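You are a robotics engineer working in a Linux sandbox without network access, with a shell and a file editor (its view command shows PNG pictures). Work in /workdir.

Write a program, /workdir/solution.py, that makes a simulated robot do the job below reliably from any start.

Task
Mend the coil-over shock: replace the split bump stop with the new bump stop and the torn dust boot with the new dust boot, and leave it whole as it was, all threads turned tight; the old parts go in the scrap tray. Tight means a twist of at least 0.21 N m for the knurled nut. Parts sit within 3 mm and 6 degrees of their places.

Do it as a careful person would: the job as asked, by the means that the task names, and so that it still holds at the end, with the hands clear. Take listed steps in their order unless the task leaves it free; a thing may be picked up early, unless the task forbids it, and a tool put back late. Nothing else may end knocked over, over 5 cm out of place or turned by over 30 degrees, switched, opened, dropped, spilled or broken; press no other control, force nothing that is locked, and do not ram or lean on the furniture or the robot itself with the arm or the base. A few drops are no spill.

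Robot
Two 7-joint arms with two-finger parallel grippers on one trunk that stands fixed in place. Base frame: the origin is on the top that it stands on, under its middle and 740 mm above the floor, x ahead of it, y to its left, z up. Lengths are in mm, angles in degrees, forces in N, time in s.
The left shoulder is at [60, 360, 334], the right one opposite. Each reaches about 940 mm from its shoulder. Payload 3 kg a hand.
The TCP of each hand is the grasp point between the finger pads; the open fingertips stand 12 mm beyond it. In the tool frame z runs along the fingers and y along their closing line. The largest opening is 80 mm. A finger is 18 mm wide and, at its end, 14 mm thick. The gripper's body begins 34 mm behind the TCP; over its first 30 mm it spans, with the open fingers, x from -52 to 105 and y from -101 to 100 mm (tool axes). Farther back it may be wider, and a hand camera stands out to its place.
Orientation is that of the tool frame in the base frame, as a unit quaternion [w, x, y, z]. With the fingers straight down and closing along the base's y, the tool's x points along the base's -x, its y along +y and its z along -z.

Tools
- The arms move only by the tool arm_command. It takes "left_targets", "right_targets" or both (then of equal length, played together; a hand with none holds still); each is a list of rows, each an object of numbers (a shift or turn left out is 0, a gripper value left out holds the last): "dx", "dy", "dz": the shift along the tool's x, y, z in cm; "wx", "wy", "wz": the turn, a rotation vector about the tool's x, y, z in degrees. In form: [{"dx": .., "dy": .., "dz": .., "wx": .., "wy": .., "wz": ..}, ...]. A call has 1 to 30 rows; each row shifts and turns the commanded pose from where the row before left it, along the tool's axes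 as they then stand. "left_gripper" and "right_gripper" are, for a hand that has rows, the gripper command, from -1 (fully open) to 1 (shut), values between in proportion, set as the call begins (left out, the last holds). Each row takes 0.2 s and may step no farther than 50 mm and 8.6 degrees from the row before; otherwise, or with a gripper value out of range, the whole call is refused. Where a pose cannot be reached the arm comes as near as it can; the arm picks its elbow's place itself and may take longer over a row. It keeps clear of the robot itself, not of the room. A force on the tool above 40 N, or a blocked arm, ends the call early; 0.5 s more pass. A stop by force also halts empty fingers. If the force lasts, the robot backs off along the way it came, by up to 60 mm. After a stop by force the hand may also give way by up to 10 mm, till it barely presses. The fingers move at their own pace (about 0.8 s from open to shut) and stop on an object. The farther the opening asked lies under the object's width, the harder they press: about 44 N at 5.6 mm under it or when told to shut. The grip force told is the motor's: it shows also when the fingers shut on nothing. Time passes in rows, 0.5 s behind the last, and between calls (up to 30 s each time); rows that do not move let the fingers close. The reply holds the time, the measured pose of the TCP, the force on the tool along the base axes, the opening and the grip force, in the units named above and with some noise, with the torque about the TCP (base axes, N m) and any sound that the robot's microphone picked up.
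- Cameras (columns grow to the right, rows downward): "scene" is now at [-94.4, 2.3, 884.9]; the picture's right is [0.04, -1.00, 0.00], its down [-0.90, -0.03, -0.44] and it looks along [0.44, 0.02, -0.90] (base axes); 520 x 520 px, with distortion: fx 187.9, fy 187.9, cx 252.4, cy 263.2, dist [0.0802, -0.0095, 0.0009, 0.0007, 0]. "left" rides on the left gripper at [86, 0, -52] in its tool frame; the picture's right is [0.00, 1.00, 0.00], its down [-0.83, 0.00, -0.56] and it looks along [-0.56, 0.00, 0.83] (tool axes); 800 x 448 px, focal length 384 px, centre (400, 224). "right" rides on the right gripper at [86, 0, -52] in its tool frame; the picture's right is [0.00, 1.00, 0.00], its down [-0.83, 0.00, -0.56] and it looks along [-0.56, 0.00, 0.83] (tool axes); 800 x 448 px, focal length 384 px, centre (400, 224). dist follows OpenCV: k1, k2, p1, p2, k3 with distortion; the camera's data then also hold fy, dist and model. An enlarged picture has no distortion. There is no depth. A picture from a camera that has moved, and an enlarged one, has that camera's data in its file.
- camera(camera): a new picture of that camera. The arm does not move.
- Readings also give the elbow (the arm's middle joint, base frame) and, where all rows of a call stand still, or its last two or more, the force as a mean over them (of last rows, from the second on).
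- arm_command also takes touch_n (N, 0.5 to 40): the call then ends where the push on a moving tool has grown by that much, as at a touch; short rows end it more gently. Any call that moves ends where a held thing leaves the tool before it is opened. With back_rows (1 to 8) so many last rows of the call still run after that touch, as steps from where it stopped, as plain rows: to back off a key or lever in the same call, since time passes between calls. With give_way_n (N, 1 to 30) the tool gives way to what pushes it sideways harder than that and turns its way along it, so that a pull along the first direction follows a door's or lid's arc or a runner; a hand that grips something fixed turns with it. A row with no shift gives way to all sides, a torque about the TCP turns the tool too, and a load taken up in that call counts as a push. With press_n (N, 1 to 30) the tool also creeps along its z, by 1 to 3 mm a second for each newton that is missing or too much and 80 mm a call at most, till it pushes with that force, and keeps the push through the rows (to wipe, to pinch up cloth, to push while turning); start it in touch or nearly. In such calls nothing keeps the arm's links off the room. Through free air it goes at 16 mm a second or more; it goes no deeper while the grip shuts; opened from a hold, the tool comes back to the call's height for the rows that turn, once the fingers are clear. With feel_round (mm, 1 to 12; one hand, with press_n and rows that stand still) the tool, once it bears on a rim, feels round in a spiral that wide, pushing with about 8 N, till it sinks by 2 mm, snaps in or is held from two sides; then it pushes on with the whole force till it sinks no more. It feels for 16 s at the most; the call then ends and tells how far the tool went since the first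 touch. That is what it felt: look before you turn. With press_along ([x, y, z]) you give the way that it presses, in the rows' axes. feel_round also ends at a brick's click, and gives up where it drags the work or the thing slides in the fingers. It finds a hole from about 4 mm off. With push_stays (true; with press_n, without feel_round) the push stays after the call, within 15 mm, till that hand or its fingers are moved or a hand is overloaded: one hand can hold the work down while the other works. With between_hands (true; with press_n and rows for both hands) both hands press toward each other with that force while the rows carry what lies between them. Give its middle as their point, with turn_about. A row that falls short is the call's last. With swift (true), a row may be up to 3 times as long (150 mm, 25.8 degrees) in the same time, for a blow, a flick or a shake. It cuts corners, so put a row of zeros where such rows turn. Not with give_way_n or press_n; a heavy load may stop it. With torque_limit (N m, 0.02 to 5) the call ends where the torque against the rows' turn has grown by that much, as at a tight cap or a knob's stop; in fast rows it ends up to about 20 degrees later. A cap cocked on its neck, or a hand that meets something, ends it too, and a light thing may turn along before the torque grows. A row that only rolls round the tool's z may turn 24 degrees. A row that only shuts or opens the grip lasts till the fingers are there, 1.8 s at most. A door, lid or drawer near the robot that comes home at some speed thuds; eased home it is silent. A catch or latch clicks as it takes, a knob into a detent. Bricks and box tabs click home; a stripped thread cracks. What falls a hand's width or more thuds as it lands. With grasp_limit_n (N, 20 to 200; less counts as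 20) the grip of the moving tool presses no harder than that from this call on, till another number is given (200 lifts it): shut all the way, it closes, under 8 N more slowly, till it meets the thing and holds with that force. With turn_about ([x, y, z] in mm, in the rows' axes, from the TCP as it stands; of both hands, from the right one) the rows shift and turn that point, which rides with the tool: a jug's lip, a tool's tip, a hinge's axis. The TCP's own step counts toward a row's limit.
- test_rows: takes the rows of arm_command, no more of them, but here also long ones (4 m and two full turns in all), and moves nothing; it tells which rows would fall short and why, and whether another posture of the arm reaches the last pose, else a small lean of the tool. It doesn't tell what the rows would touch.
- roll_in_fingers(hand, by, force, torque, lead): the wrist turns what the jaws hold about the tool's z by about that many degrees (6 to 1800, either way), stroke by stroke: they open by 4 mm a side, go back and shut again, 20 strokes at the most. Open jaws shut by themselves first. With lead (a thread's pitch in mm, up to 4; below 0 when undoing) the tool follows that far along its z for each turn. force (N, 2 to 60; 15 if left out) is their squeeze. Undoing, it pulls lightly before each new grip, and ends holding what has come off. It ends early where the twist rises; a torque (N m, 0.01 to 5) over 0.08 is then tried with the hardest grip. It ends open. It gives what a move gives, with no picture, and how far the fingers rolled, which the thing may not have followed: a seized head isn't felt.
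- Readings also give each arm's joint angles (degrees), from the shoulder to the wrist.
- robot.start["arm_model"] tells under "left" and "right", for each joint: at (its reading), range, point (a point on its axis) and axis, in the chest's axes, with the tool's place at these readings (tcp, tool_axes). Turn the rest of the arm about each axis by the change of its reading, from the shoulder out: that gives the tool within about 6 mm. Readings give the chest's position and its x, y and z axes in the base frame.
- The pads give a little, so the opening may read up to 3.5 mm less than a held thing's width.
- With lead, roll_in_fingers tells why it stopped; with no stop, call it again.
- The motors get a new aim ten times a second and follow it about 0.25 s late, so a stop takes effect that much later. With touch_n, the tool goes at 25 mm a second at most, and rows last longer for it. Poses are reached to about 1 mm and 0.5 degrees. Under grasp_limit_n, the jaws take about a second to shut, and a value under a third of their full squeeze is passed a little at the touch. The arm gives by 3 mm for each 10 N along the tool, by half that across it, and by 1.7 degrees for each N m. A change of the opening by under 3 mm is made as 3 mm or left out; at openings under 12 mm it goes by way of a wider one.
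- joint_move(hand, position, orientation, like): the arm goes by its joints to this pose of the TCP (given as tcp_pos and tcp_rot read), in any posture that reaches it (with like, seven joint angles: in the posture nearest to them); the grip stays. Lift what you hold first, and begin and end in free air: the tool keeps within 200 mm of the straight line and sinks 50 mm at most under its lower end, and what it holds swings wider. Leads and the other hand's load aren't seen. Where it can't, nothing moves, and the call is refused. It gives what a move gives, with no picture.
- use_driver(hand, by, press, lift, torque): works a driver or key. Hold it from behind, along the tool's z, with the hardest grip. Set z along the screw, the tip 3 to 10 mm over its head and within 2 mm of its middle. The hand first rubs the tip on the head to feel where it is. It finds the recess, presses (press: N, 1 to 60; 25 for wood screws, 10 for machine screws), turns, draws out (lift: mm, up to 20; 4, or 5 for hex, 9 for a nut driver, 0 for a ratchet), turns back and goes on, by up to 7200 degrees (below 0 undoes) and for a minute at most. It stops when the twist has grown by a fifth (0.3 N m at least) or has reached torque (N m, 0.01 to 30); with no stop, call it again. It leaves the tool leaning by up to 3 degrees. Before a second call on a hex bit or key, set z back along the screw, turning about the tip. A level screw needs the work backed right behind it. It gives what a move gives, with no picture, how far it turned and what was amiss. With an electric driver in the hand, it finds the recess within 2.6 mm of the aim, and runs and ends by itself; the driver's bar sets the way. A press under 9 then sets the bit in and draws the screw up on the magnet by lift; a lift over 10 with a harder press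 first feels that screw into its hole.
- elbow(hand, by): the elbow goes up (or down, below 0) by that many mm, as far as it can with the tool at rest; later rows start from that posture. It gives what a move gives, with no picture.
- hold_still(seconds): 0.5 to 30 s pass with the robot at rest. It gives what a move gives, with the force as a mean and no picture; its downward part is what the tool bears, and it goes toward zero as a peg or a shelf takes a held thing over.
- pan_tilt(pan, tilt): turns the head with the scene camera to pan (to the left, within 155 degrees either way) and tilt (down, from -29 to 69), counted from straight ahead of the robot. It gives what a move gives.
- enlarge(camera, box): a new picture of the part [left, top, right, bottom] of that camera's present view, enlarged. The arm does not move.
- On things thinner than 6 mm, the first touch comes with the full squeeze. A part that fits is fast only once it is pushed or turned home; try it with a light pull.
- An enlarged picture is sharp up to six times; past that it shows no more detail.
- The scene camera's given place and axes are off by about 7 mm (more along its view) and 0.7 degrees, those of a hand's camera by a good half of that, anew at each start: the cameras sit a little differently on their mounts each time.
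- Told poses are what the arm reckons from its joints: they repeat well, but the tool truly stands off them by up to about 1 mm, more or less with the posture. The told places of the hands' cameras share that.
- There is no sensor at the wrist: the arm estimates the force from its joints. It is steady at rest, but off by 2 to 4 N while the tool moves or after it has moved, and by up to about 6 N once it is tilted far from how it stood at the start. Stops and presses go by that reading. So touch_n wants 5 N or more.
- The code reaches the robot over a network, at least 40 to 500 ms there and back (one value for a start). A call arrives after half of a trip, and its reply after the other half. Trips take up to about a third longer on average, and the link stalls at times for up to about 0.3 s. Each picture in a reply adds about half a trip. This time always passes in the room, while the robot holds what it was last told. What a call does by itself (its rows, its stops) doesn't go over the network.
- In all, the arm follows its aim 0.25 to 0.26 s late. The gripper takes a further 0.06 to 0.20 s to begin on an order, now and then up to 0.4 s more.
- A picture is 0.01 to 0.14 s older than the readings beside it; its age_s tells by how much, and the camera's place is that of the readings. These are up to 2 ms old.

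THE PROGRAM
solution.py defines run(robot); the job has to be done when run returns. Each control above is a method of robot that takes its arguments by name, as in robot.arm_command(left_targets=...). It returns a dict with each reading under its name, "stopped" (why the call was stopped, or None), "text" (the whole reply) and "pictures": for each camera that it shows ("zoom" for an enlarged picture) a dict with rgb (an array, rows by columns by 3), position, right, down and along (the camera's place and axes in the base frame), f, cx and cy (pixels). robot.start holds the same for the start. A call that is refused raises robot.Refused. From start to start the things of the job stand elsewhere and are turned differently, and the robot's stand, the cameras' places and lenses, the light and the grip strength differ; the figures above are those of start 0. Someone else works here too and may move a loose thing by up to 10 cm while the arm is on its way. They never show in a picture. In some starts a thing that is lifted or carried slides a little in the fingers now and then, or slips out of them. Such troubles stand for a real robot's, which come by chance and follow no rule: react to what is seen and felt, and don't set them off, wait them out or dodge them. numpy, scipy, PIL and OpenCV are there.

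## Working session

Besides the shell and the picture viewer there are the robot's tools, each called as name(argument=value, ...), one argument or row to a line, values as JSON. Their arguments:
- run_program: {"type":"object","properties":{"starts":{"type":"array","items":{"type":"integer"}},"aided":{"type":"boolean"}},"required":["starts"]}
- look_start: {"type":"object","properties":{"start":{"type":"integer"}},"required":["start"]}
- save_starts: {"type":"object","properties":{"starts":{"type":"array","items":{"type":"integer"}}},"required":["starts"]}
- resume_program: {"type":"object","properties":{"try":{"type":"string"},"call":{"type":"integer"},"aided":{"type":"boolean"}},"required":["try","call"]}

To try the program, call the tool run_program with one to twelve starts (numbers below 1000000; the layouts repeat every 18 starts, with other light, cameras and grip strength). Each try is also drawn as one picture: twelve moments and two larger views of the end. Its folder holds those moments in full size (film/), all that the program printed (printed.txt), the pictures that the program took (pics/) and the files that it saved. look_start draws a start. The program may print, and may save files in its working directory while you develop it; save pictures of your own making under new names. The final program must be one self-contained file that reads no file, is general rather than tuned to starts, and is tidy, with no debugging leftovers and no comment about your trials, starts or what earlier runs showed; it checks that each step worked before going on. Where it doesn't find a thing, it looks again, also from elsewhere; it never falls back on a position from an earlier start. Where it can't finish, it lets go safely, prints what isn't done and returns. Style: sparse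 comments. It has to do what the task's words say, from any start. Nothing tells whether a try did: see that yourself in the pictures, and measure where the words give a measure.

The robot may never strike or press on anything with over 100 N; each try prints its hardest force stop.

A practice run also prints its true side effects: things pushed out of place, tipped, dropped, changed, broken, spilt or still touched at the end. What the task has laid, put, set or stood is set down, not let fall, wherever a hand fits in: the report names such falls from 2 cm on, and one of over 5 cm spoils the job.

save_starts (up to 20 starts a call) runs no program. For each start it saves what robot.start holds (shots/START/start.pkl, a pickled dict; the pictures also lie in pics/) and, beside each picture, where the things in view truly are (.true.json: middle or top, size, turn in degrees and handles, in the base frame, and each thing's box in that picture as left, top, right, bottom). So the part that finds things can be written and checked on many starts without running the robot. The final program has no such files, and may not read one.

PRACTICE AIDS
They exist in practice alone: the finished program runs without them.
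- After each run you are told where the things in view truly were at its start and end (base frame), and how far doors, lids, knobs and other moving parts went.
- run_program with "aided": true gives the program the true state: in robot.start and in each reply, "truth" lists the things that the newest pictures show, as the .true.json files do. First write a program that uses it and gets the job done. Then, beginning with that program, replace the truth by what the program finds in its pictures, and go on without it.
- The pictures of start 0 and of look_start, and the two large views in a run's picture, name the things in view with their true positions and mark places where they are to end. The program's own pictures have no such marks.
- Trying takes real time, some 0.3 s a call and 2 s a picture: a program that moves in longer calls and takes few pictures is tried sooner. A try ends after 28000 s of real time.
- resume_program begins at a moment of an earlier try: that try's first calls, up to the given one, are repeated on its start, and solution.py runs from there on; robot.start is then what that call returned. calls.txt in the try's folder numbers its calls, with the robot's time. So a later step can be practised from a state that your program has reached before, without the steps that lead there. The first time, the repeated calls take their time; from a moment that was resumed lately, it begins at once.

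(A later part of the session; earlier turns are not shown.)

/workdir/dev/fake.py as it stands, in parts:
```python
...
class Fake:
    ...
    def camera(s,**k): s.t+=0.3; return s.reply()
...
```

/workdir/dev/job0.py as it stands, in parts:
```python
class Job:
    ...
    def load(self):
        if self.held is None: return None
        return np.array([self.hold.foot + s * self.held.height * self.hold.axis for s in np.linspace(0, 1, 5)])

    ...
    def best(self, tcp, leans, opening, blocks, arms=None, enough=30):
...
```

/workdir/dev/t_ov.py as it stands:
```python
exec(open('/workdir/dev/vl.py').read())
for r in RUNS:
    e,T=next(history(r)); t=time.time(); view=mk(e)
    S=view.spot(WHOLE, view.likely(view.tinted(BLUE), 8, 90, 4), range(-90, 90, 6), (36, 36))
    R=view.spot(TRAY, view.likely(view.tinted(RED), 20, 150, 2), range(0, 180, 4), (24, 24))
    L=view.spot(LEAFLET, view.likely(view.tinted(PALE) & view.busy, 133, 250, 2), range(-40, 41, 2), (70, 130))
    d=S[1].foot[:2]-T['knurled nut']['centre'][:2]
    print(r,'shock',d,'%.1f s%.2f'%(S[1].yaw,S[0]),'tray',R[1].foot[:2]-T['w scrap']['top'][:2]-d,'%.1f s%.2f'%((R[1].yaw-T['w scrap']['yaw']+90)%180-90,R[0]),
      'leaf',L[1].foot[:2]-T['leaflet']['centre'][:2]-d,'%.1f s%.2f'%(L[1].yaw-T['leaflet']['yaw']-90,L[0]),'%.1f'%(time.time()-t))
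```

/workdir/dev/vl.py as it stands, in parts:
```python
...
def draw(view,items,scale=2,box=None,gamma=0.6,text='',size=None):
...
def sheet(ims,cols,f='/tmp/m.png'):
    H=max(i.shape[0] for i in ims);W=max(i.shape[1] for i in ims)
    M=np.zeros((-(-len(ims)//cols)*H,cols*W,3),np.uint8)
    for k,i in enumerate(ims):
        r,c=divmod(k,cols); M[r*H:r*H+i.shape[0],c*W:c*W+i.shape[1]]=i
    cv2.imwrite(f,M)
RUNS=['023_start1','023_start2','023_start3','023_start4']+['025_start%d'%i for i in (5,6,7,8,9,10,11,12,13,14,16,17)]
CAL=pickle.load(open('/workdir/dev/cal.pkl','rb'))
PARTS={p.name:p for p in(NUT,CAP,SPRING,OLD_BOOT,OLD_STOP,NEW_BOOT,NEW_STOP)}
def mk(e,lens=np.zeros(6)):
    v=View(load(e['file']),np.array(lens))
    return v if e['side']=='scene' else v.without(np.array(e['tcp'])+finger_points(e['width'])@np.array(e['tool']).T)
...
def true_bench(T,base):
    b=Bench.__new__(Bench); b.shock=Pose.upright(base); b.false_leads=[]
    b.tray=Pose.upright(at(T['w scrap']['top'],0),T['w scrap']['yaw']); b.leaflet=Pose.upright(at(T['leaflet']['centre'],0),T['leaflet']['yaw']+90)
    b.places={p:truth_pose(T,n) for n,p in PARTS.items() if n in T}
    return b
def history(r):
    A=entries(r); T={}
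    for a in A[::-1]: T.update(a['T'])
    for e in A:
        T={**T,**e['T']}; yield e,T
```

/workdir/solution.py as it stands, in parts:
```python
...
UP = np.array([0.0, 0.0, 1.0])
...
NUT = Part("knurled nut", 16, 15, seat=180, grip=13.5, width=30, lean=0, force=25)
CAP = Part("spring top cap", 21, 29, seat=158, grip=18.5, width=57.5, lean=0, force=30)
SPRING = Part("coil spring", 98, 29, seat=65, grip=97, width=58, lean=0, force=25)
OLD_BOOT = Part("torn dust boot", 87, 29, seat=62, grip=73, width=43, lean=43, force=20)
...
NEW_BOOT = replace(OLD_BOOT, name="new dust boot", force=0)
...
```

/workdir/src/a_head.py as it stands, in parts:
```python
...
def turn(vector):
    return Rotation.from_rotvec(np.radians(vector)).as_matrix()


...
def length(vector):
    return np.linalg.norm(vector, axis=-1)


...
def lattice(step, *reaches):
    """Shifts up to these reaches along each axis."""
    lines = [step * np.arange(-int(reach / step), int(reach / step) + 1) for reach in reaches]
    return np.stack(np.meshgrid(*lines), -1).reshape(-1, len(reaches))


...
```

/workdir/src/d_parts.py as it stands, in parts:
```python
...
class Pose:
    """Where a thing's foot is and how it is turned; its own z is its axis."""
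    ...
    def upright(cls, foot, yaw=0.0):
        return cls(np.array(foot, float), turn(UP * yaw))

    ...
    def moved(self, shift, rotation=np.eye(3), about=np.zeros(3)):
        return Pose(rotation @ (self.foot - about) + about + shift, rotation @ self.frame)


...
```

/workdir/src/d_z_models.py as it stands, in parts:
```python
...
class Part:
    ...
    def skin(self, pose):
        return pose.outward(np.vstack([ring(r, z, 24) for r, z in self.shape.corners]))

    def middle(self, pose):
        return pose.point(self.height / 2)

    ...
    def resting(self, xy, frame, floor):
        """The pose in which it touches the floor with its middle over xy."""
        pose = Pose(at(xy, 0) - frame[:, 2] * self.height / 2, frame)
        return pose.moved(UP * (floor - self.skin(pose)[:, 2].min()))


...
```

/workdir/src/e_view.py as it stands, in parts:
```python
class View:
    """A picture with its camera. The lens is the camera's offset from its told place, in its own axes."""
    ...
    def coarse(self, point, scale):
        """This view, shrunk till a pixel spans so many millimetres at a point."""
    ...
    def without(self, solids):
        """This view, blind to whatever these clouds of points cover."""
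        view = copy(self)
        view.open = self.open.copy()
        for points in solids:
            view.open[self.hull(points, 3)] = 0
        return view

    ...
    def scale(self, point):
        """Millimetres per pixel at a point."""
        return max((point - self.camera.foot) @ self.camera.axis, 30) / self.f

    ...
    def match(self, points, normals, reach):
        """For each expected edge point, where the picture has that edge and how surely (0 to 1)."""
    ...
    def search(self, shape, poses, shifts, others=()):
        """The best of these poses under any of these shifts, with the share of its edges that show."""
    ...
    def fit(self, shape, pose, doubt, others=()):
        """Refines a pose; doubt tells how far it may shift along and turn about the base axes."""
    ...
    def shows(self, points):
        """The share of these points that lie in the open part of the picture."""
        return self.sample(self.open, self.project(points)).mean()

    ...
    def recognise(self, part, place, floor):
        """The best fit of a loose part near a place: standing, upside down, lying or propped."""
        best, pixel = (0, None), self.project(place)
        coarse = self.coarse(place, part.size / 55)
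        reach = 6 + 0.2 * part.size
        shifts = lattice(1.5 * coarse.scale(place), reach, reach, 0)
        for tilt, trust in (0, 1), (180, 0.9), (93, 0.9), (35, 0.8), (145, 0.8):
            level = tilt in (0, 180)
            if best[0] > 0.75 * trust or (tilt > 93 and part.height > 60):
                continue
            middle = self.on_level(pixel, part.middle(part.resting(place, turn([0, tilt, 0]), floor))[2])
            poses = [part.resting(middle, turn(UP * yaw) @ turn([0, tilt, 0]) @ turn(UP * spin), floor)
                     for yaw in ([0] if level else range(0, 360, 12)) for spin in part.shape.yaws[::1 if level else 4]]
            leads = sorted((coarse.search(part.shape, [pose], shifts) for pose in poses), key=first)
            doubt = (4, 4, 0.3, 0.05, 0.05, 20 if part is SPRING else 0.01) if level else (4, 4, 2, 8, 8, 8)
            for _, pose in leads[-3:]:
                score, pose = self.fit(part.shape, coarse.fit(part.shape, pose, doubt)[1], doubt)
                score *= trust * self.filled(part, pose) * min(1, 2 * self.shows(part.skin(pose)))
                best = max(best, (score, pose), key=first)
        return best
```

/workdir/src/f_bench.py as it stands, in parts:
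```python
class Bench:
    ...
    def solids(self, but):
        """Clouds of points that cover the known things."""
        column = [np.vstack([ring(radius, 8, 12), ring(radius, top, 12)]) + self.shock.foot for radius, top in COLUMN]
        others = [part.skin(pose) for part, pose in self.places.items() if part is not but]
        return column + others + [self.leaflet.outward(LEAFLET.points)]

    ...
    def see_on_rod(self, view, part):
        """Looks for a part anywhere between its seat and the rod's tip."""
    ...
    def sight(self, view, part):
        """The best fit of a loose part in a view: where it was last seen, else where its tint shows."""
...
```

View /tmp/m.png

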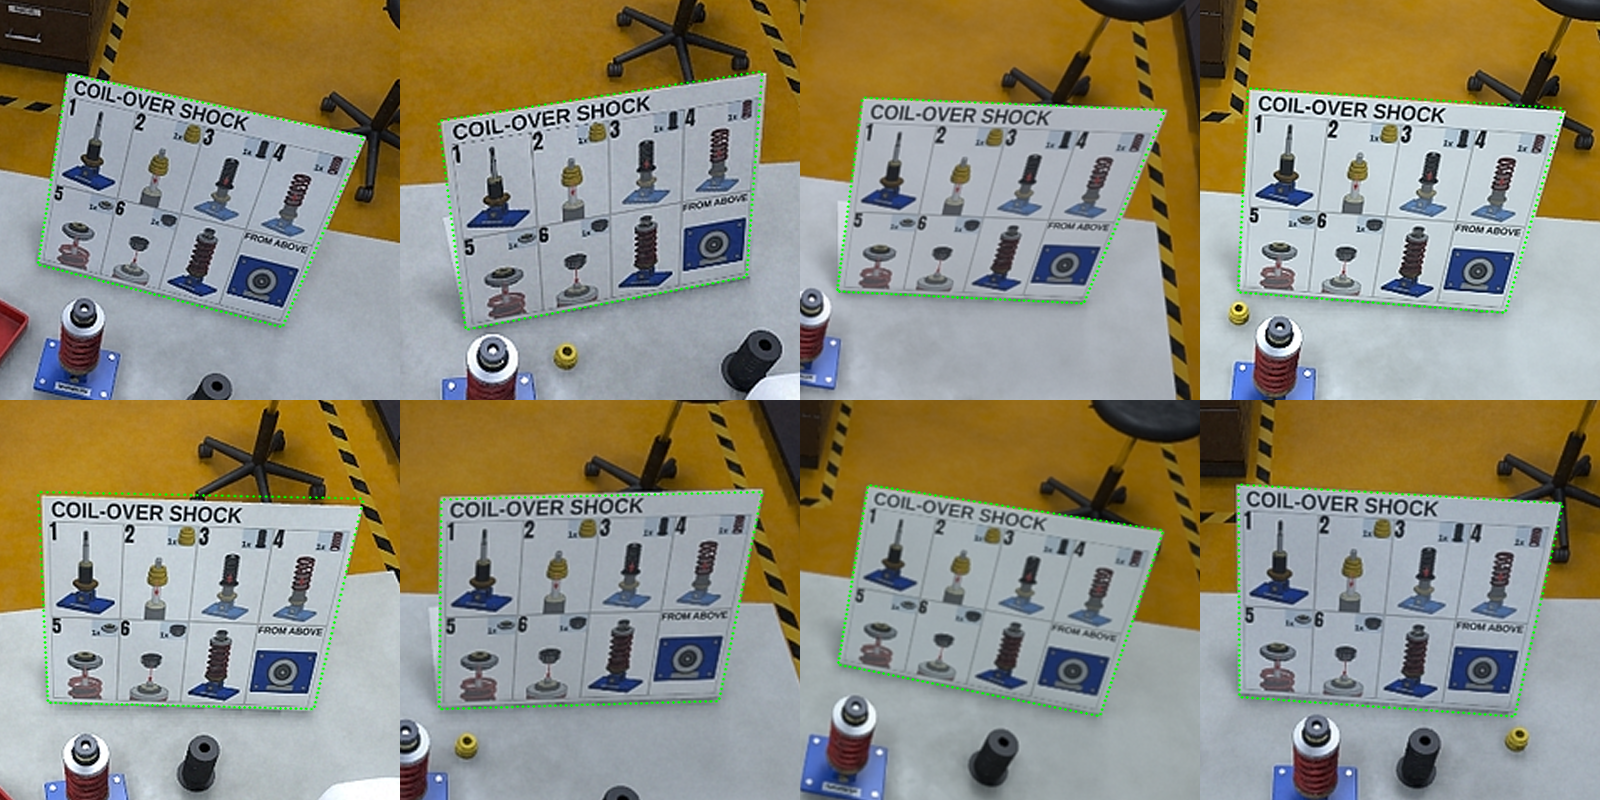

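```bash
cd /workdir; sed -i 's/view.likely(view.tinted(PALE) & view.busy, 133, 250, 2), range(-40, 41, 2), (70, 130))/view.likely(view.tinted(PALE) \& view.busy, 133, 700, 1), range(-30, 31, 1), (170, 130))/' dev/t_ov.py src/f_bench.py; python3 dev/t_ov.py | cut -d' ' -f1,12-
```

```text
023_start1 0.1 s0.57 leaf [18.9  -4.12] 6.1 s0.35 5.4
023_start2 -3.71] -0.3 s0.58 leaf [-0.43 -1.9 ] -0.3 s0.68 6.8
023_start3 leaf [ 1.   -0.63] 0.4 s0.59 6.0
023_start4 -0.1 s0.57 leaf [-3.37 -1.84] -0.4 s0.66 6.0
025_start5 s0.55 leaf [-9.79 -1.19] -1.1 s0.52 7.0
025_start6 s0.52 leaf [191.51 -75.86] 2.6 s0.35 5.1
025_start7 s0.60 leaf [465.03  92.55] 0.3 s0.37 4.7
025_start8 s0.52 leaf [184.66 -54.36] 0.4 s0.32 5.5
025_start9 2.87] -0.5 s0.49 leaf [ 191.4  -109.48] -0.1 s0.34 5.8
025_start10 0.2 s0.56 leaf [11.68  0.17] 0.7 s0.57 6.2
025_start11 ] -1.1 s0.53 leaf [ 0.93 -3.92] 0.1 s0.65 6.0
025_start12  1.56] -0.1 s0.58 leaf [180.55 -38.78] -1.1 s0.36 5.2
025_start13 s0.56 leaf [-3.98 -0.53] -1.1 s0.64 5.8
025_start14 s0.54 leaf [-2.54  3.08] 0.8 s0.59 5.9
025_start16 leaf [ 9.47 -1.05] -0.3 s0.76 6.5
025_start17 s0.52 leaf [185.78 -88.01] 2.0 s0.32 5.4
```

```bash
cd /workdir; sed -i 's/view.busy, 133, 700, 1), range(-30, 31, 1), (170, 130))/view.busy, 230, 300, 2), range(-30, 31, 1), (150, 130))/' dev/t_ov.py src/f_bench.py; python3 dev/t_ov.py | sed 's/shock.*leaf//'
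```

```text
023_start1  [ 2.34 -3.14] -0.3 s0.63 13.5
023_start2  [-0.45 -1.89] -0.3 s0.68 13.7
023_start3  [ 1.   -0.61] 0.4 s0.59 13.8
023_start4  [-3.35 -1.84] -0.4 s0.66 13.8
025_start5  [-9.78 -1.19] -1.1 s0.52 13.4
025_start6  [5.46 2.26] 0.3 s0.68 12.2
025_start7  [-1.13  0.24] -0.0 s0.58 11.3
025_start8  [0.69 1.79] 0.2 s0.65 12.6
025_start9  [11.37 -2.2 ] 0.4 s0.61 12.8
025_start10  [11.7   0.16] 0.7 s0.57 12.8
025_start11  [ 0.93 -3.93] 0.1 s0.65 12.8
025_start12  [3.6  3.57] -0.0 s0.62 11.6
025_start13  [-3.94 -0.52] -1.1 s0.64 11.7
025_start14  [-2.54  3.08] 0.8 s0.59 13.0
025_start16  [ 9.49 -1.06] -0.3 s0.76 12.5
025_start17  [0.26 0.35] -0.1 s0.54 12.8
```

```bash
cd /workdir; sed -i 's/range(-30, 31, 1)/range(-30, 31, 2)/' dev/t_ov.py src/f_bench.py
cat > dev/t_find.py <<'E'
exec(open('/workdir/dev/vl.py').read())
pat=sys.argv[1]; R={}; bad=[]; blind=len(sys.argv)>4
for r in eval(sys.argv[2]):
    for e,T in history(r):
        if not re.match(pat,e['tag']) or e['side']!='left': continue
        base=CAL[r][1]; off=base-np.round(base/10)*10
        for n,part in PARTS.items():
            if n not in e['T'] or e['T'][n]['centre'][2]>60: continue
            if not blind and ':' in e['tag'] and not e['tag'].endswith(n): continue
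            b=true_bench(T,base); v=mk(e,CAL[r][0]); shows=v.without(b.solids(part)).shows(part.skin(b.places[part]))
            if shows<.6: continue
            if blind: del b.places[part]
            else: b.places[part]=b.places[part].moved(np.array([7,-5,0]))
            t=time.time(); s,p=b.sight(v,part); t=time.time()-t
            if p is None: print(r,e['call'],n,'none'); continue
            d=part.middle(p)-e['T'][n]['centre']-off
            R.setdefault(n,[]).append([length(d[:2]),s,t])
            if length(d)>3 or abs(p.tilt-e['T'][n]['tilt'])>10 or s<.45:
                print(r,e['call'],e['tag'],n,d,'tilt %.0f/%d s %.2f shows %.2f'%(p.tilt,e['T'][n]['tilt'],s,shows),flush=True); bad.append(draw(v,[(part.shape,p)],size=230,text=r[-7:]+n))
for n in R: print(n,len(R[n]),'med',np.median(R[n],0),'max',np.max(R[n],0),'min s %.2f'%np.min(R[n],0)[1])
if bad: sheet(bad[:24],8,sys.argv[3])
E
export OMP_NUM_THREADS=1; (timeout 550 python3 dev/t_find.py 'high|lost' 'RUNS[3:]' /tmp/m1.png > /tmp/o1 2>&1 &  timeout 550 python3 dev/t_find.py 'hover|placed' 'RUNS[3:]' /tmp/m2.png > /tmp/o2 2>&1; wait); cat /tmp/o1 /tmp/o2
```

```text
new dust boot 12 med [0.49 0.73 0.12] max [0.81 0.79 0.16] min s 0.68
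coil spring 12 med [0.59 0.63 1.84] max [1.1  0.66 6.48] min s 0.51
spring top cap 12 med [0.61 0.72 0.18] max [0.99 0.75 1.49] min s 0.58
knurled nut 9 med [0.47 0.71 0.18] max [1.16 0.75 0.49] min s 0.66
new bump stop 12 med [0.45 0.64 0.61] max [1.11 0.7  1.51] min s 0.57
torn dust boot 1 med [0.46 0.73 0.19] max [0.46 0.73 0.19] min s 0.73
023_start4 249 hover:coil spring coil spring [ 0.39  1.41 -1.07] tilt 0/0 s 0.39 shows 1.00
025_start6 143 placed:coil spring coil spring [-0.34 -0.81 -1.21] tilt 0/0 s 0.43 shows 1.00
025_start6 242 hover:coil spring coil spring [-0.53 -0.69 -1.18] tilt 0/0 s 0.43 shows 1.00
025_start8 249 hover:coil spring coil spring [ 0.34  1.22 -0.75] tilt 0/0 s 0.37 shows 0.90
025_start9 143 placed:coil spring coil spring [-0.33 -0.7  -0.99] tilt 0/0 s 0.44 shows 1.00
025_start11 146 placed:coil spring coil spring [ 0.58  0.34 -0.77] tilt 0/0 s 0.40 shows 1.00
025_start11 267 hover:coil spring coil spring [ 0.61  0.99 -0.77] tilt 0/0 s 0.39 shows 1.00
025_start13 245 hover:coil spring coil spring [-1.44 -0.46 -0.9 ] tilt 0/0 s 0.35 shows 0.96
025_start14 146 placed:coil spring coil spring [ 0.27 -0.4  -1.03] tilt 0/0 s 0.44 shows 1.00
025_start14 257 hover:coil spring coil spring [ 0.38 -0.33 -1.06] tilt 0/0 s 0.45 shows 1.00
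025_start16 151 placed:coil spring coil spring [ 0.4  -0.38 -0.34] tilt 0/0 s 0.44 shows 1.00
025_start17 143 placed:coil spring coil spring [ 0.19  0.27 -0.77] tilt 0/0 s 0.42 shows 1.00
025_start17 256 hover:coil spring coil spring [ 0.24  0.16 -0.79] tilt 0/0 s 0.38 shows 1.00
knurled nut 22 med [0.62 0.59 1.11] max [1.49 0.67 4.75] min s 0.52
spring top cap 24 med [0.68 0.73 0.12] max [1.08 0.82 0.16] min s 0.68
coil spring 25 med [0.56 0.45 9.11] max [ 1.51  0.75 11.37] min s 0.35
torn dust boot 13 med [0.73 0.72 0.1 ] max [0.96 0.77 0.45] min s 0.66
split bump stop 13 med [0.51 0.68 0.19] max [1.13 0.72 0.73] min s 0.62
new dust boot 12 med [0.56 0.71 0.1 ] max [0.97 0.79 0.81] min s 0.57
new bump stop 14 med [0.48 0.68 0.39] max [0.81 0.75 1.97] min s 0.57
```

```bash
cd /workdir; python3 - <<'P'
def sub(f,a,b):
    s=open(f).read(); assert s.count(a)==1,(f,a,s.count(a)); open(f,'w').write(s.replace(a,b))
f='src/e_view.py'
sub(f,"coarse = self.coarse(place, part.size / 55)","coarse, fine = self.coarse(place, part.size / 55), self.coarse(place, part.size / 170)")
sub(f,"if best[0] > 0.75 * trust or (tilt","if (best[0] > 0.55 and not level) or (tilt")
sub(f,"score, pose = self.fit(part.shape, coarse.fit","score, pose = fine.fit(part.shape, coarse.fit")
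P
cat > dev/t_rod.py <<'E'
exec(open('/workdir/dev/vl.py').read())
R={}
for r in eval(sys.argv[1]):
    for e,T in history(r):
        if e['side']!='left' or not re.match('on:|onshock:|stroke|screw',e['tag']): continue
        base=CAL[r][1]; b=true_bench(T,base); v=mk(e,CAL[r][0])
        me=PARTS[e['tag'].split(':')[1]] if ':' in e['tag'] else NUT
        s,p=b.see_on_rod(v,me); z=T[me.name]['centre'][2]-me.height/2 if me.name in T else me.seat
        R.setdefault(('pos',me.name,round(e['lean']),e['tag'][:4]),[]).append([s,p.foot[2]-base[2]-z])
        nxt={'on:new bump stop':NEW_BOOT,'on:new dust boot':SPRING,'on:coil spring':CAP,'on:spring top cap':NUT,'onshock:spring top cap':NUT,'onshock:coil spring':CAP,'onshock:torn dust boot':SPRING,'onshock:split bump stop':OLD_BOOT}.get(e['tag'])
        if nxt:
            s,p=b.see_on_rod(v,nxt); R.setdefault(('neg',nxt.name,round(e['lean']),e['tag'][:4]),[]).append([s,p.foot[2]-base[2]-nxt.seat])
for k in sorted(R): A=np.array(R[k]); print(k,len(A),'score',np.percentile(A[:,0],[0,50,100]),'dz',np.percentile(A[:,1],[0,10,50,90,100]))
E
export OMP_NUM_THREADS=1; (timeout 550 python3 dev/t_rod.py 'RUNS[3:]' > /tmp/o1 2>&1 &  timeout 550 python3 dev/t_find.py 'hover|placed' 'RUNS[3:]' /tmp/m2.png > /tmp/o2 2>&1; wait); cat /tmp/o1 /tmp/o2
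```

```text
('neg', 'coil spring', 43, 'on:n') 10 score [0. 0. 0.] dz [-2.6  -2.35 -1.22  7.59 15.16]
('neg', 'coil spring', 43, 'onsh') 13 score [0. 0. 0.] dz [-3.19 -2.78 -0.79  4.37  9.21]
('neg', 'knurled nut', 0, 'on:s') 10 score [0.02 0.06 0.17] dz [-4.45 -4.22 -3.11 -1.04  3.37]
('neg', 'knurled nut', 0, 'onsh') 13 score [0.01 0.02 0.04] dz [-3.01 -2.86 -2.3   3.15  8.77]
('neg', 'new dust boot', 42, 'on:n') 10 score [0.   0.01 0.03] dz [-2.06  0.57  7.12 16.57 21.18]
('neg', 'spring top cap', 0, 'on:c') 11 score [0.15 0.2  0.25] dz [-2.85 -2.82 -2.04 -1.35 -1.31]
('neg', 'spring top cap', 0, 'onsh') 13 score [0.16 0.19 0.22] dz [-2.83 -2.71 -2.52 -1.8  -1.61]
('neg', 'torn dust boot', 42, 'onsh') 13 score [0.03 0.05 0.07] dz [ 1.24  2.06  5.23 16.72 21.55]
('pos', 'coil spring', 0, 'on:c') 11 score [0.33 0.49 0.54] dz [-0.57 -0.23  0.05  0.87  1.16]
('pos', 'coil spring', 0, 'onsh') 13 score [0.42 0.52 0.58] dz [-1.98 -0.67  0.03  0.46  0.78]
('pos', 'knurled nut', 0, 'on:k') 9 score [0.53 0.59 0.66] dz [-0.47 -0.28  0.1   0.45  0.55]
('pos', 'knurled nut', 0, 'scre') 76 score [0.39 0.51 0.58] dz [-0.44 -0.1   0.34  0.67  0.9 ]
('pos', 'knurled nut', 0, 'stro') 104 score [0.42 0.57 0.63] dz [-0.6  -0.27  0.17  0.59  0.84]
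('pos', 'new bump stop', 42, 'on:n') 10 score [0.36 0.4  0.56] dz [0.82 1.32 6.44 8.42 9.23]
('pos', 'new dust boot', 43, 'on:n') 10 score [0.55 0.63 0.7 ] dz [-2.76 -2.5  -2.07 -1.14 -0.72]
('pos', 'split bump stop', 42, 'onsh') 13 score [0.32 0.42 0.49] dz [ 1.56  2.06  4.85  7.17 10.55]
('pos', 'spring top cap', 0, 'on:s') 10 score [0.71 0.77 0.84] dz [-0.76 -0.76 -0.55 -0.04  0.05]
('pos', 'spring top cap', 0, 'onsh') 13 score [0.67 0.75 0.82] dz [-0.84 -0.77 -0.51 -0.39 -0.29]
('pos', 'torn dust boot', 43, 'onsh') 13 score [0.45 0.53 0.66] dz [-1.51 -1.38 -0.34  0.38  0.66]
023_start4 249 hover:coil spring coil spring [ 0.77  0.77 -1.06] tilt 0/0 s 0.41 shows 1.00
025_start11 146 placed:coil spring coil spring [ 0.65 -0.14 -0.76] tilt 0/0 s 0.45 shows 1.00
025_start13 245 hover:coil spring coil spring [-1.62 -0.52 -0.89] tilt 0/0 s 0.40 shows 0.96
025_start17 256 hover:coil spring coil spring [ 0.23  0.28 -0.81] tilt 0/0 s 0.41 shows 1.00
knurled nut 22 med [0.62 0.59 0.26] max [1.49 0.67 5.12] min s 0.52
spring top cap 24 med [0.67 0.73 0.24] max [1.08 0.82 0.31] min s 0.68
coil spring 25 med [0.53 0.5  8.93] max [ 1.84  0.72 11.81] min s 0.40
torn dust boot 13 med [0.72 0.72 0.15] max [0.95 0.77 0.19] min s 0.67
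split bump stop 13 med [0.51 0.68 0.25] max [1.13 0.72 0.31] min s 0.62
new dust boot 12 med [0.55 0.72 0.15] max [0.98 0.8  0.21] min s 0.59
new bump stop 14 med [0.48 0.68 0.23] max [0.81 0.75 0.28] min s 0.57
```

```bash
cd /workdir; cat > /tmp/t.py <<'E'
exec(open('/workdir/dev/vl.py').read())
ims=[]; D=[]
for r in RUNS[3:]:
    for e,T in history(r):
        if e['side']=='left' and re.match('(hover|placed|high):coil',e['tag']):
            b=true_bench(T,CAL[r][1]); v=mk(e,CAL[r][0]).without(b.solids(SPRING)); p0=b.places[SPRING]
            s,p=v.search(SPRING.shape,[Pose.upright(p0.foot,a) for a in range(0,360,15)],lattice(.6,2.4,2.4,0))
            s,p=v.fit(SPRING.shape,p,(4,4,.3,.05,.05,20)); D.append((v,p,e['tag'],s))
            if 'hover' in e['tag'] and len(ims)<3: ims.append(draw(v,[(SPRING.shape,p)],size=600,text='%.2f'%s))
pickle.dump([(d[0].picture,d[0].camera.foot,d[0].camera.frame,d[0].open,d[1].foot,d[1].frame,d[2]) for d in D],open('/tmp/spr.pkl','wb'))
print(np.array([d[3] for d in D])); sheet(ims,3)
E
python3 /tmp/t.py
```

```text
[0.65 0.59 0.64 0.29 0.65 0.74 0.7  0.41 0.7  0.71 0.55 0.7  0.73 0.54 0.72 0.51 0.71 0.65 0.73 0.55 0.73 0.72 0.68 0.7  0.71 0.56 0.69 0.71 0.61 0.7  0.7  0.66 0.73 0.73 0.7  0.64 0.7 ]
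```

View /tmp/m.png

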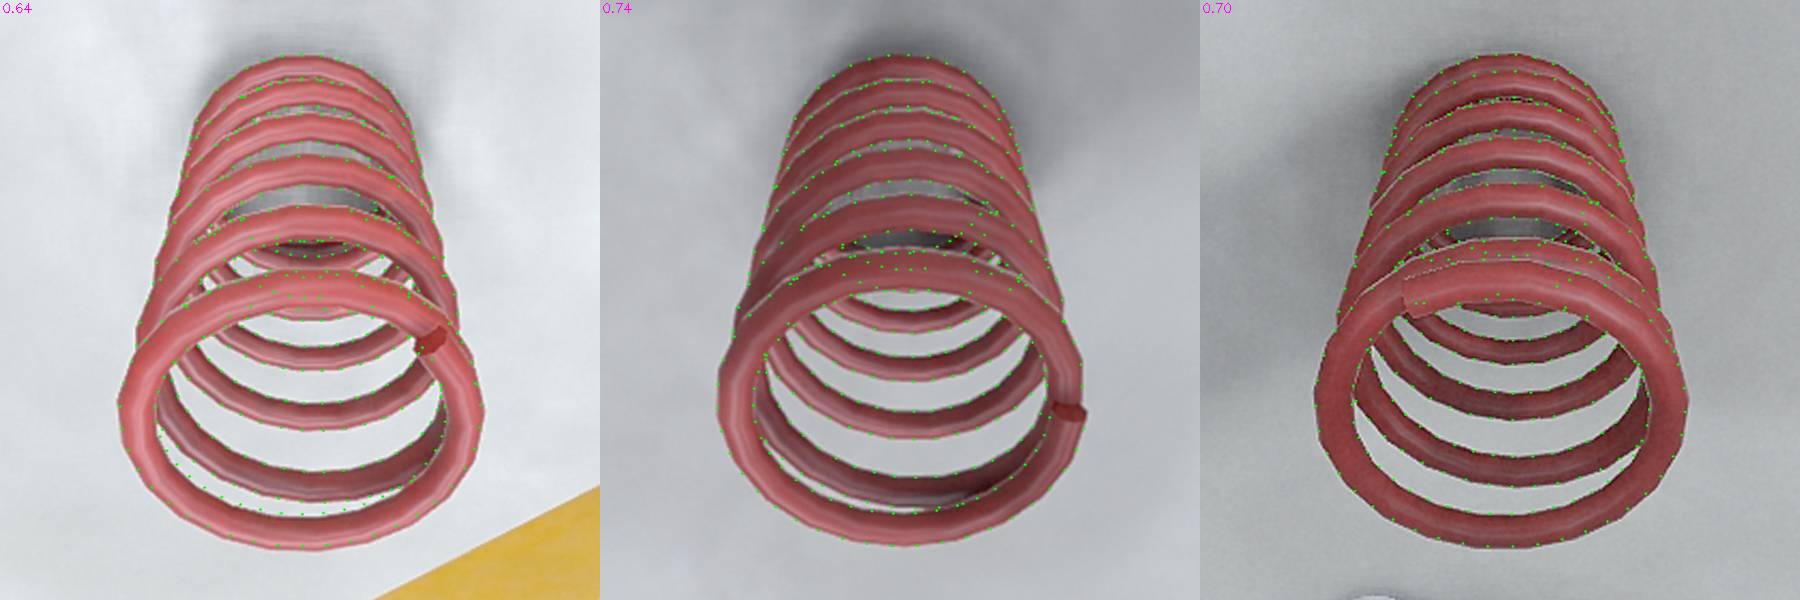

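```bash
cd /workdir; cat > /tmp/t.py <<'E'
exec(open('/workdir/dev/vl.py').read())
D=pickle.load(open('/tmp/spr.pkl','rb'))
part=SPRING
for cs,fs,mode in ((55,170,0),(55,170,1),(90,170,0),(90,170,1),(90,250,1)):
  out=[]; t=time.time()
  for pic,cf,cr,op,foot,frame,tag in D[::2]:
    v=View(pic); v.camera=Pose(cf,cr); v.open=op; place=foot+[7,-5,49]
    coarse, fine = v.coarse(place, part.size / cs), v.coarse(place, part.size / fs)
    shifts=lattice(1.5*coarse.scale(place),26,26,0)
    poses=[part.resting(place,turn(UP*s),0) for s in part.shape.yaws]
    leads=sorted((coarse.search(part.shape,[p],shifts) for p in poses),key=first); doubt=(4,4,.3,.05,.05,20); best=0,None
    for _,p in leads[-3:]:
        if mode==0: p=coarse.fit(part.shape,p,doubt)[1]
        best=max(best,fine.fit(part.shape,p,doubt),key=first)
    out.append([best[0],length(best[1].foot-foot)])
  print(cs,fs,mode,np.array(out).T,time.time()-t)
E
python3 /tmp/t.py
```

```text
55 170 0 [[0.42 0.41 0.64 0.7  0.69 0.56 0.7  0.7  0.42 0.71 0.71 0.53 0.69 0.67 0.61 0.45 0.66 0.46 0.42]
 [1.39 0.61 0.35 0.22 0.22 0.24 0.3  0.33 1.96 0.09 0.19 0.3  0.21 0.19 0.25 0.44 0.55 0.41 0.37]] 8.841942548751831
55 170 1 [[0.44 0.41 0.6  0.71 0.68 0.45 0.48 0.69 0.39 0.48 0.72 0.53 0.67 0.57 0.51 0.48 0.4  0.4  0.42]
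 [1.   1.31 0.44 0.24 0.28 1.64 0.7  0.23 2.37 0.53 0.23 0.33 0.25 0.41 2.84 0.49 2.09 1.47 0.41]] 6.641171932220459
90 170 0 [[0.44 0.44 0.66 0.71 0.69 0.55 0.71 0.7  0.43 0.71 0.72 0.52 0.68 0.68 0.61 0.47 0.47 0.7  0.42]
 [0.37 0.34 0.26 0.2  0.18 0.27 0.27 0.27 0.96 0.19 0.19 0.35 0.22 0.25 0.25 0.46 0.78 0.24 0.44]] 9.887702941894531
90 170 1 [[0.44 0.42 0.64 0.69 0.68 0.55 0.65 0.7  0.43 0.72 0.71 0.5  0.68 0.68 0.61 0.48 0.47 0.7  0.39]
 [1.43 0.36 0.26 0.3  0.29 0.28 0.66 0.42 1.35 0.19 0.22 0.65 0.16 0.22 0.27 0.44 0.85 0.28 0.73]] 7.296584606170654
90 250 1 [[0.43 0.41 0.64 0.68 0.67 0.55 0.64 0.72 0.37 0.75 0.73 0.5  0.69 0.7  0.61 0.46 0.42 0.64 0.33]
 [1.52 0.38 0.26 0.24 0.26 0.28 0.65 0.38 0.32 0.16 0.17 0.65 0.22 0.21 0.27 0.44 0.83 0.59 0.45]] 7.412649631500244
```

```bash
cd /workdir; cat > /tmp/t.py <<'E'
exec(open('/workdir/dev/vl.py').read())
D=pickle.load(open('/tmp/spr.pkl','rb'))
part=SPRING
for i in (0,2,16,30,36):
    pic,cf,cr,op,foot,frame,tag=D[i]
    v=View(pic); v.camera=Pose(cf,cr); v.open=op; place=foot+[7,-5,49]; y0=Pose(foot,frame).yaw
    coarse, fine = v.coarse(place, part.size / 90), v.coarse(place, part.size / 170)
    shifts=lattice(1.5*coarse.scale(place),26,26,0)
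    poses=[part.resting(place,turn(UP*s),0) for s in part.shape.yaws]
    leads=sorted((coarse.search(part.shape,[p],shifts) for p in poses),key=first); doubt=(4,4,.3,.05,.05,20); best=0,None
    print(tag,foot,'true fine',fine.fit(part.shape,Pose(foot,frame),doubt)[0])
    for s,p in leads[-4:]:
        s1,p1=coarse.fit(part.shape,p,doubt); s2,p2=fine.fit(part.shape,p1,doubt)
        print('  ',*['%.2f %s %.0f |'%(a,q.foot-foot,(q.yaw-y0+180)%360-180) for a,q in((s,p),(s1,p1),(s2,p2))])
E
python3 /tmp/t.py
```

```text
placed:coil spring [551.71 480.7    0.15] true fine 0.6651771076515782
   0.68 [-2.8   1.53 -0.4 ] 101 | 0.56 [-2.18  1.79 -0.41] 108 | 0.40 [-1.67  1.47 -0.43] 110 |
   0.68 [-1.17 -0.1  -0.4 ] 161 | 0.59 [-1.02  0.78 -0.4 ] 155 | 0.42 [-0.79  0.87 -0.39] 146 |
   0.69 [ 0.47 -0.1  -0.4 ] -169 | 0.53 [-0.5   0.17 -0.36] 179 | 0.44 [-0.04 -0.18 -0.32] 172 |
   0.70 [-1.17  1.53 -0.4 ] 131 | 0.58 [-1.22  1.12 -0.42] 138 | 0.43 [-0.82  0.96 -0.4 ] 135 |
hover:coil spring [551.73 480.81   0.07] true fine 0.6439505082917956
   0.67 [-1.17  1.53 -0.32] 103 | 0.52 [-1.9   1.61 -0.35] 111 | 0.40 [-1.31  1.18 -0.38] 118 |
   0.67 [ 0.47 -0.1  -0.32] 163 | 0.55 [-0.44  0.29 -0.33] 164 | 0.43 [ 0.04 -0.06 -0.32] 167 |
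   0.68 [ 0.47 -0.1  -0.32] -167 | 0.54 [-0.39 -0.07 -0.3 ] -174 | 0.44 [ 0.   -0.24 -0.24] 179 |
   0.69 [-1.17  1.53 -0.32] 133 | 0.53 [-1.28  1.18 -0.33] 138 | 0.41 [-0.88  0.95 -0.34] 136 |
hover:coil spring [510.05 167.68   0.13] true fine 0.6937594477371817
   0.62 [ 0.47  1.53 -0.38] 48 | 0.43 [-0.1   1.06 -0.39] 49 | 0.43 [ 0.02  0.66 -0.44] 61 |
   0.62 [-1.17  1.53 -0.38] 108 | 0.54 [-0.52  2.17 -0.42] 114 | 0.42 [-0.35  2.02 -0.42] 119 |
   0.62 [ 0.47 -0.1  -0.38] -162 | 0.51 [-0.13  1.03 -0.36] -166 | 0.43 [-0.33  0.84 -0.34] -166 |
   0.62 [-1.17  1.53 -0.38] 138 | 0.56 [-0.48  1.52 -0.38] 139 | 0.42 [-0.56  1.38 -0.36] 140 |
placed:coil spring [523.44 433.75   0.2 ] true fine 0.7065361687467625
   0.67 [-1.17 -0.1  -0.45] 154 | 0.55 [-0.61  0.14 -0.45] 157 | 0.46 [-0.67  0.25 -0.44] 159 |
   0.68 [ 0.47 -0.1  -0.45] -116 | 0.44 [ 0.   -0.07 -0.4 ] -128 | 0.47 [-0.18 -0.01 -0.42] -111 |
   0.68 [-2.8  -0.1  -0.45] 94 | 0.51 [-3.12 -0.43 -0.46] 96 | 0.40 [-3.08 -0.8  -0.44] 95 |
   0.68 [-2.8  -0.1  -0.45] 124 | 0.53 [-2.04  0.19 -0.47] 124 | 0.41 [-1.75  0.36 -0.48] 127 |
hover:coil spring [495.44 100.68   0.12] true fine 0.7319990858524041
   0.60 [-2.8  -1.73 -0.37] 95 | 0.43 [-3.16 -1.75 -0.38] 96 | 0.40 [-3.26 -2.   -0.35] 93 |
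   0.60 [-1.17 -0.1  -0.37] 125 | 0.43 [-1.34 -0.55 -0.39] 133 | 0.37 [-1.55 -0.78 -0.41] 132 |
   0.61 [-1.17 -0.1  -0.37] 155 | 0.47 [-0.21  0.06 -0.34] 161 | 0.42 [-0.05  0.23 -0.35] 165 |
   0.62 [ 0.47 -0.1  -0.37] -175 | 0.47 [ 0.34  0.16 -0.32] -179 | 0.42 [ 0.03  0.31 -0.31] 178 |
```

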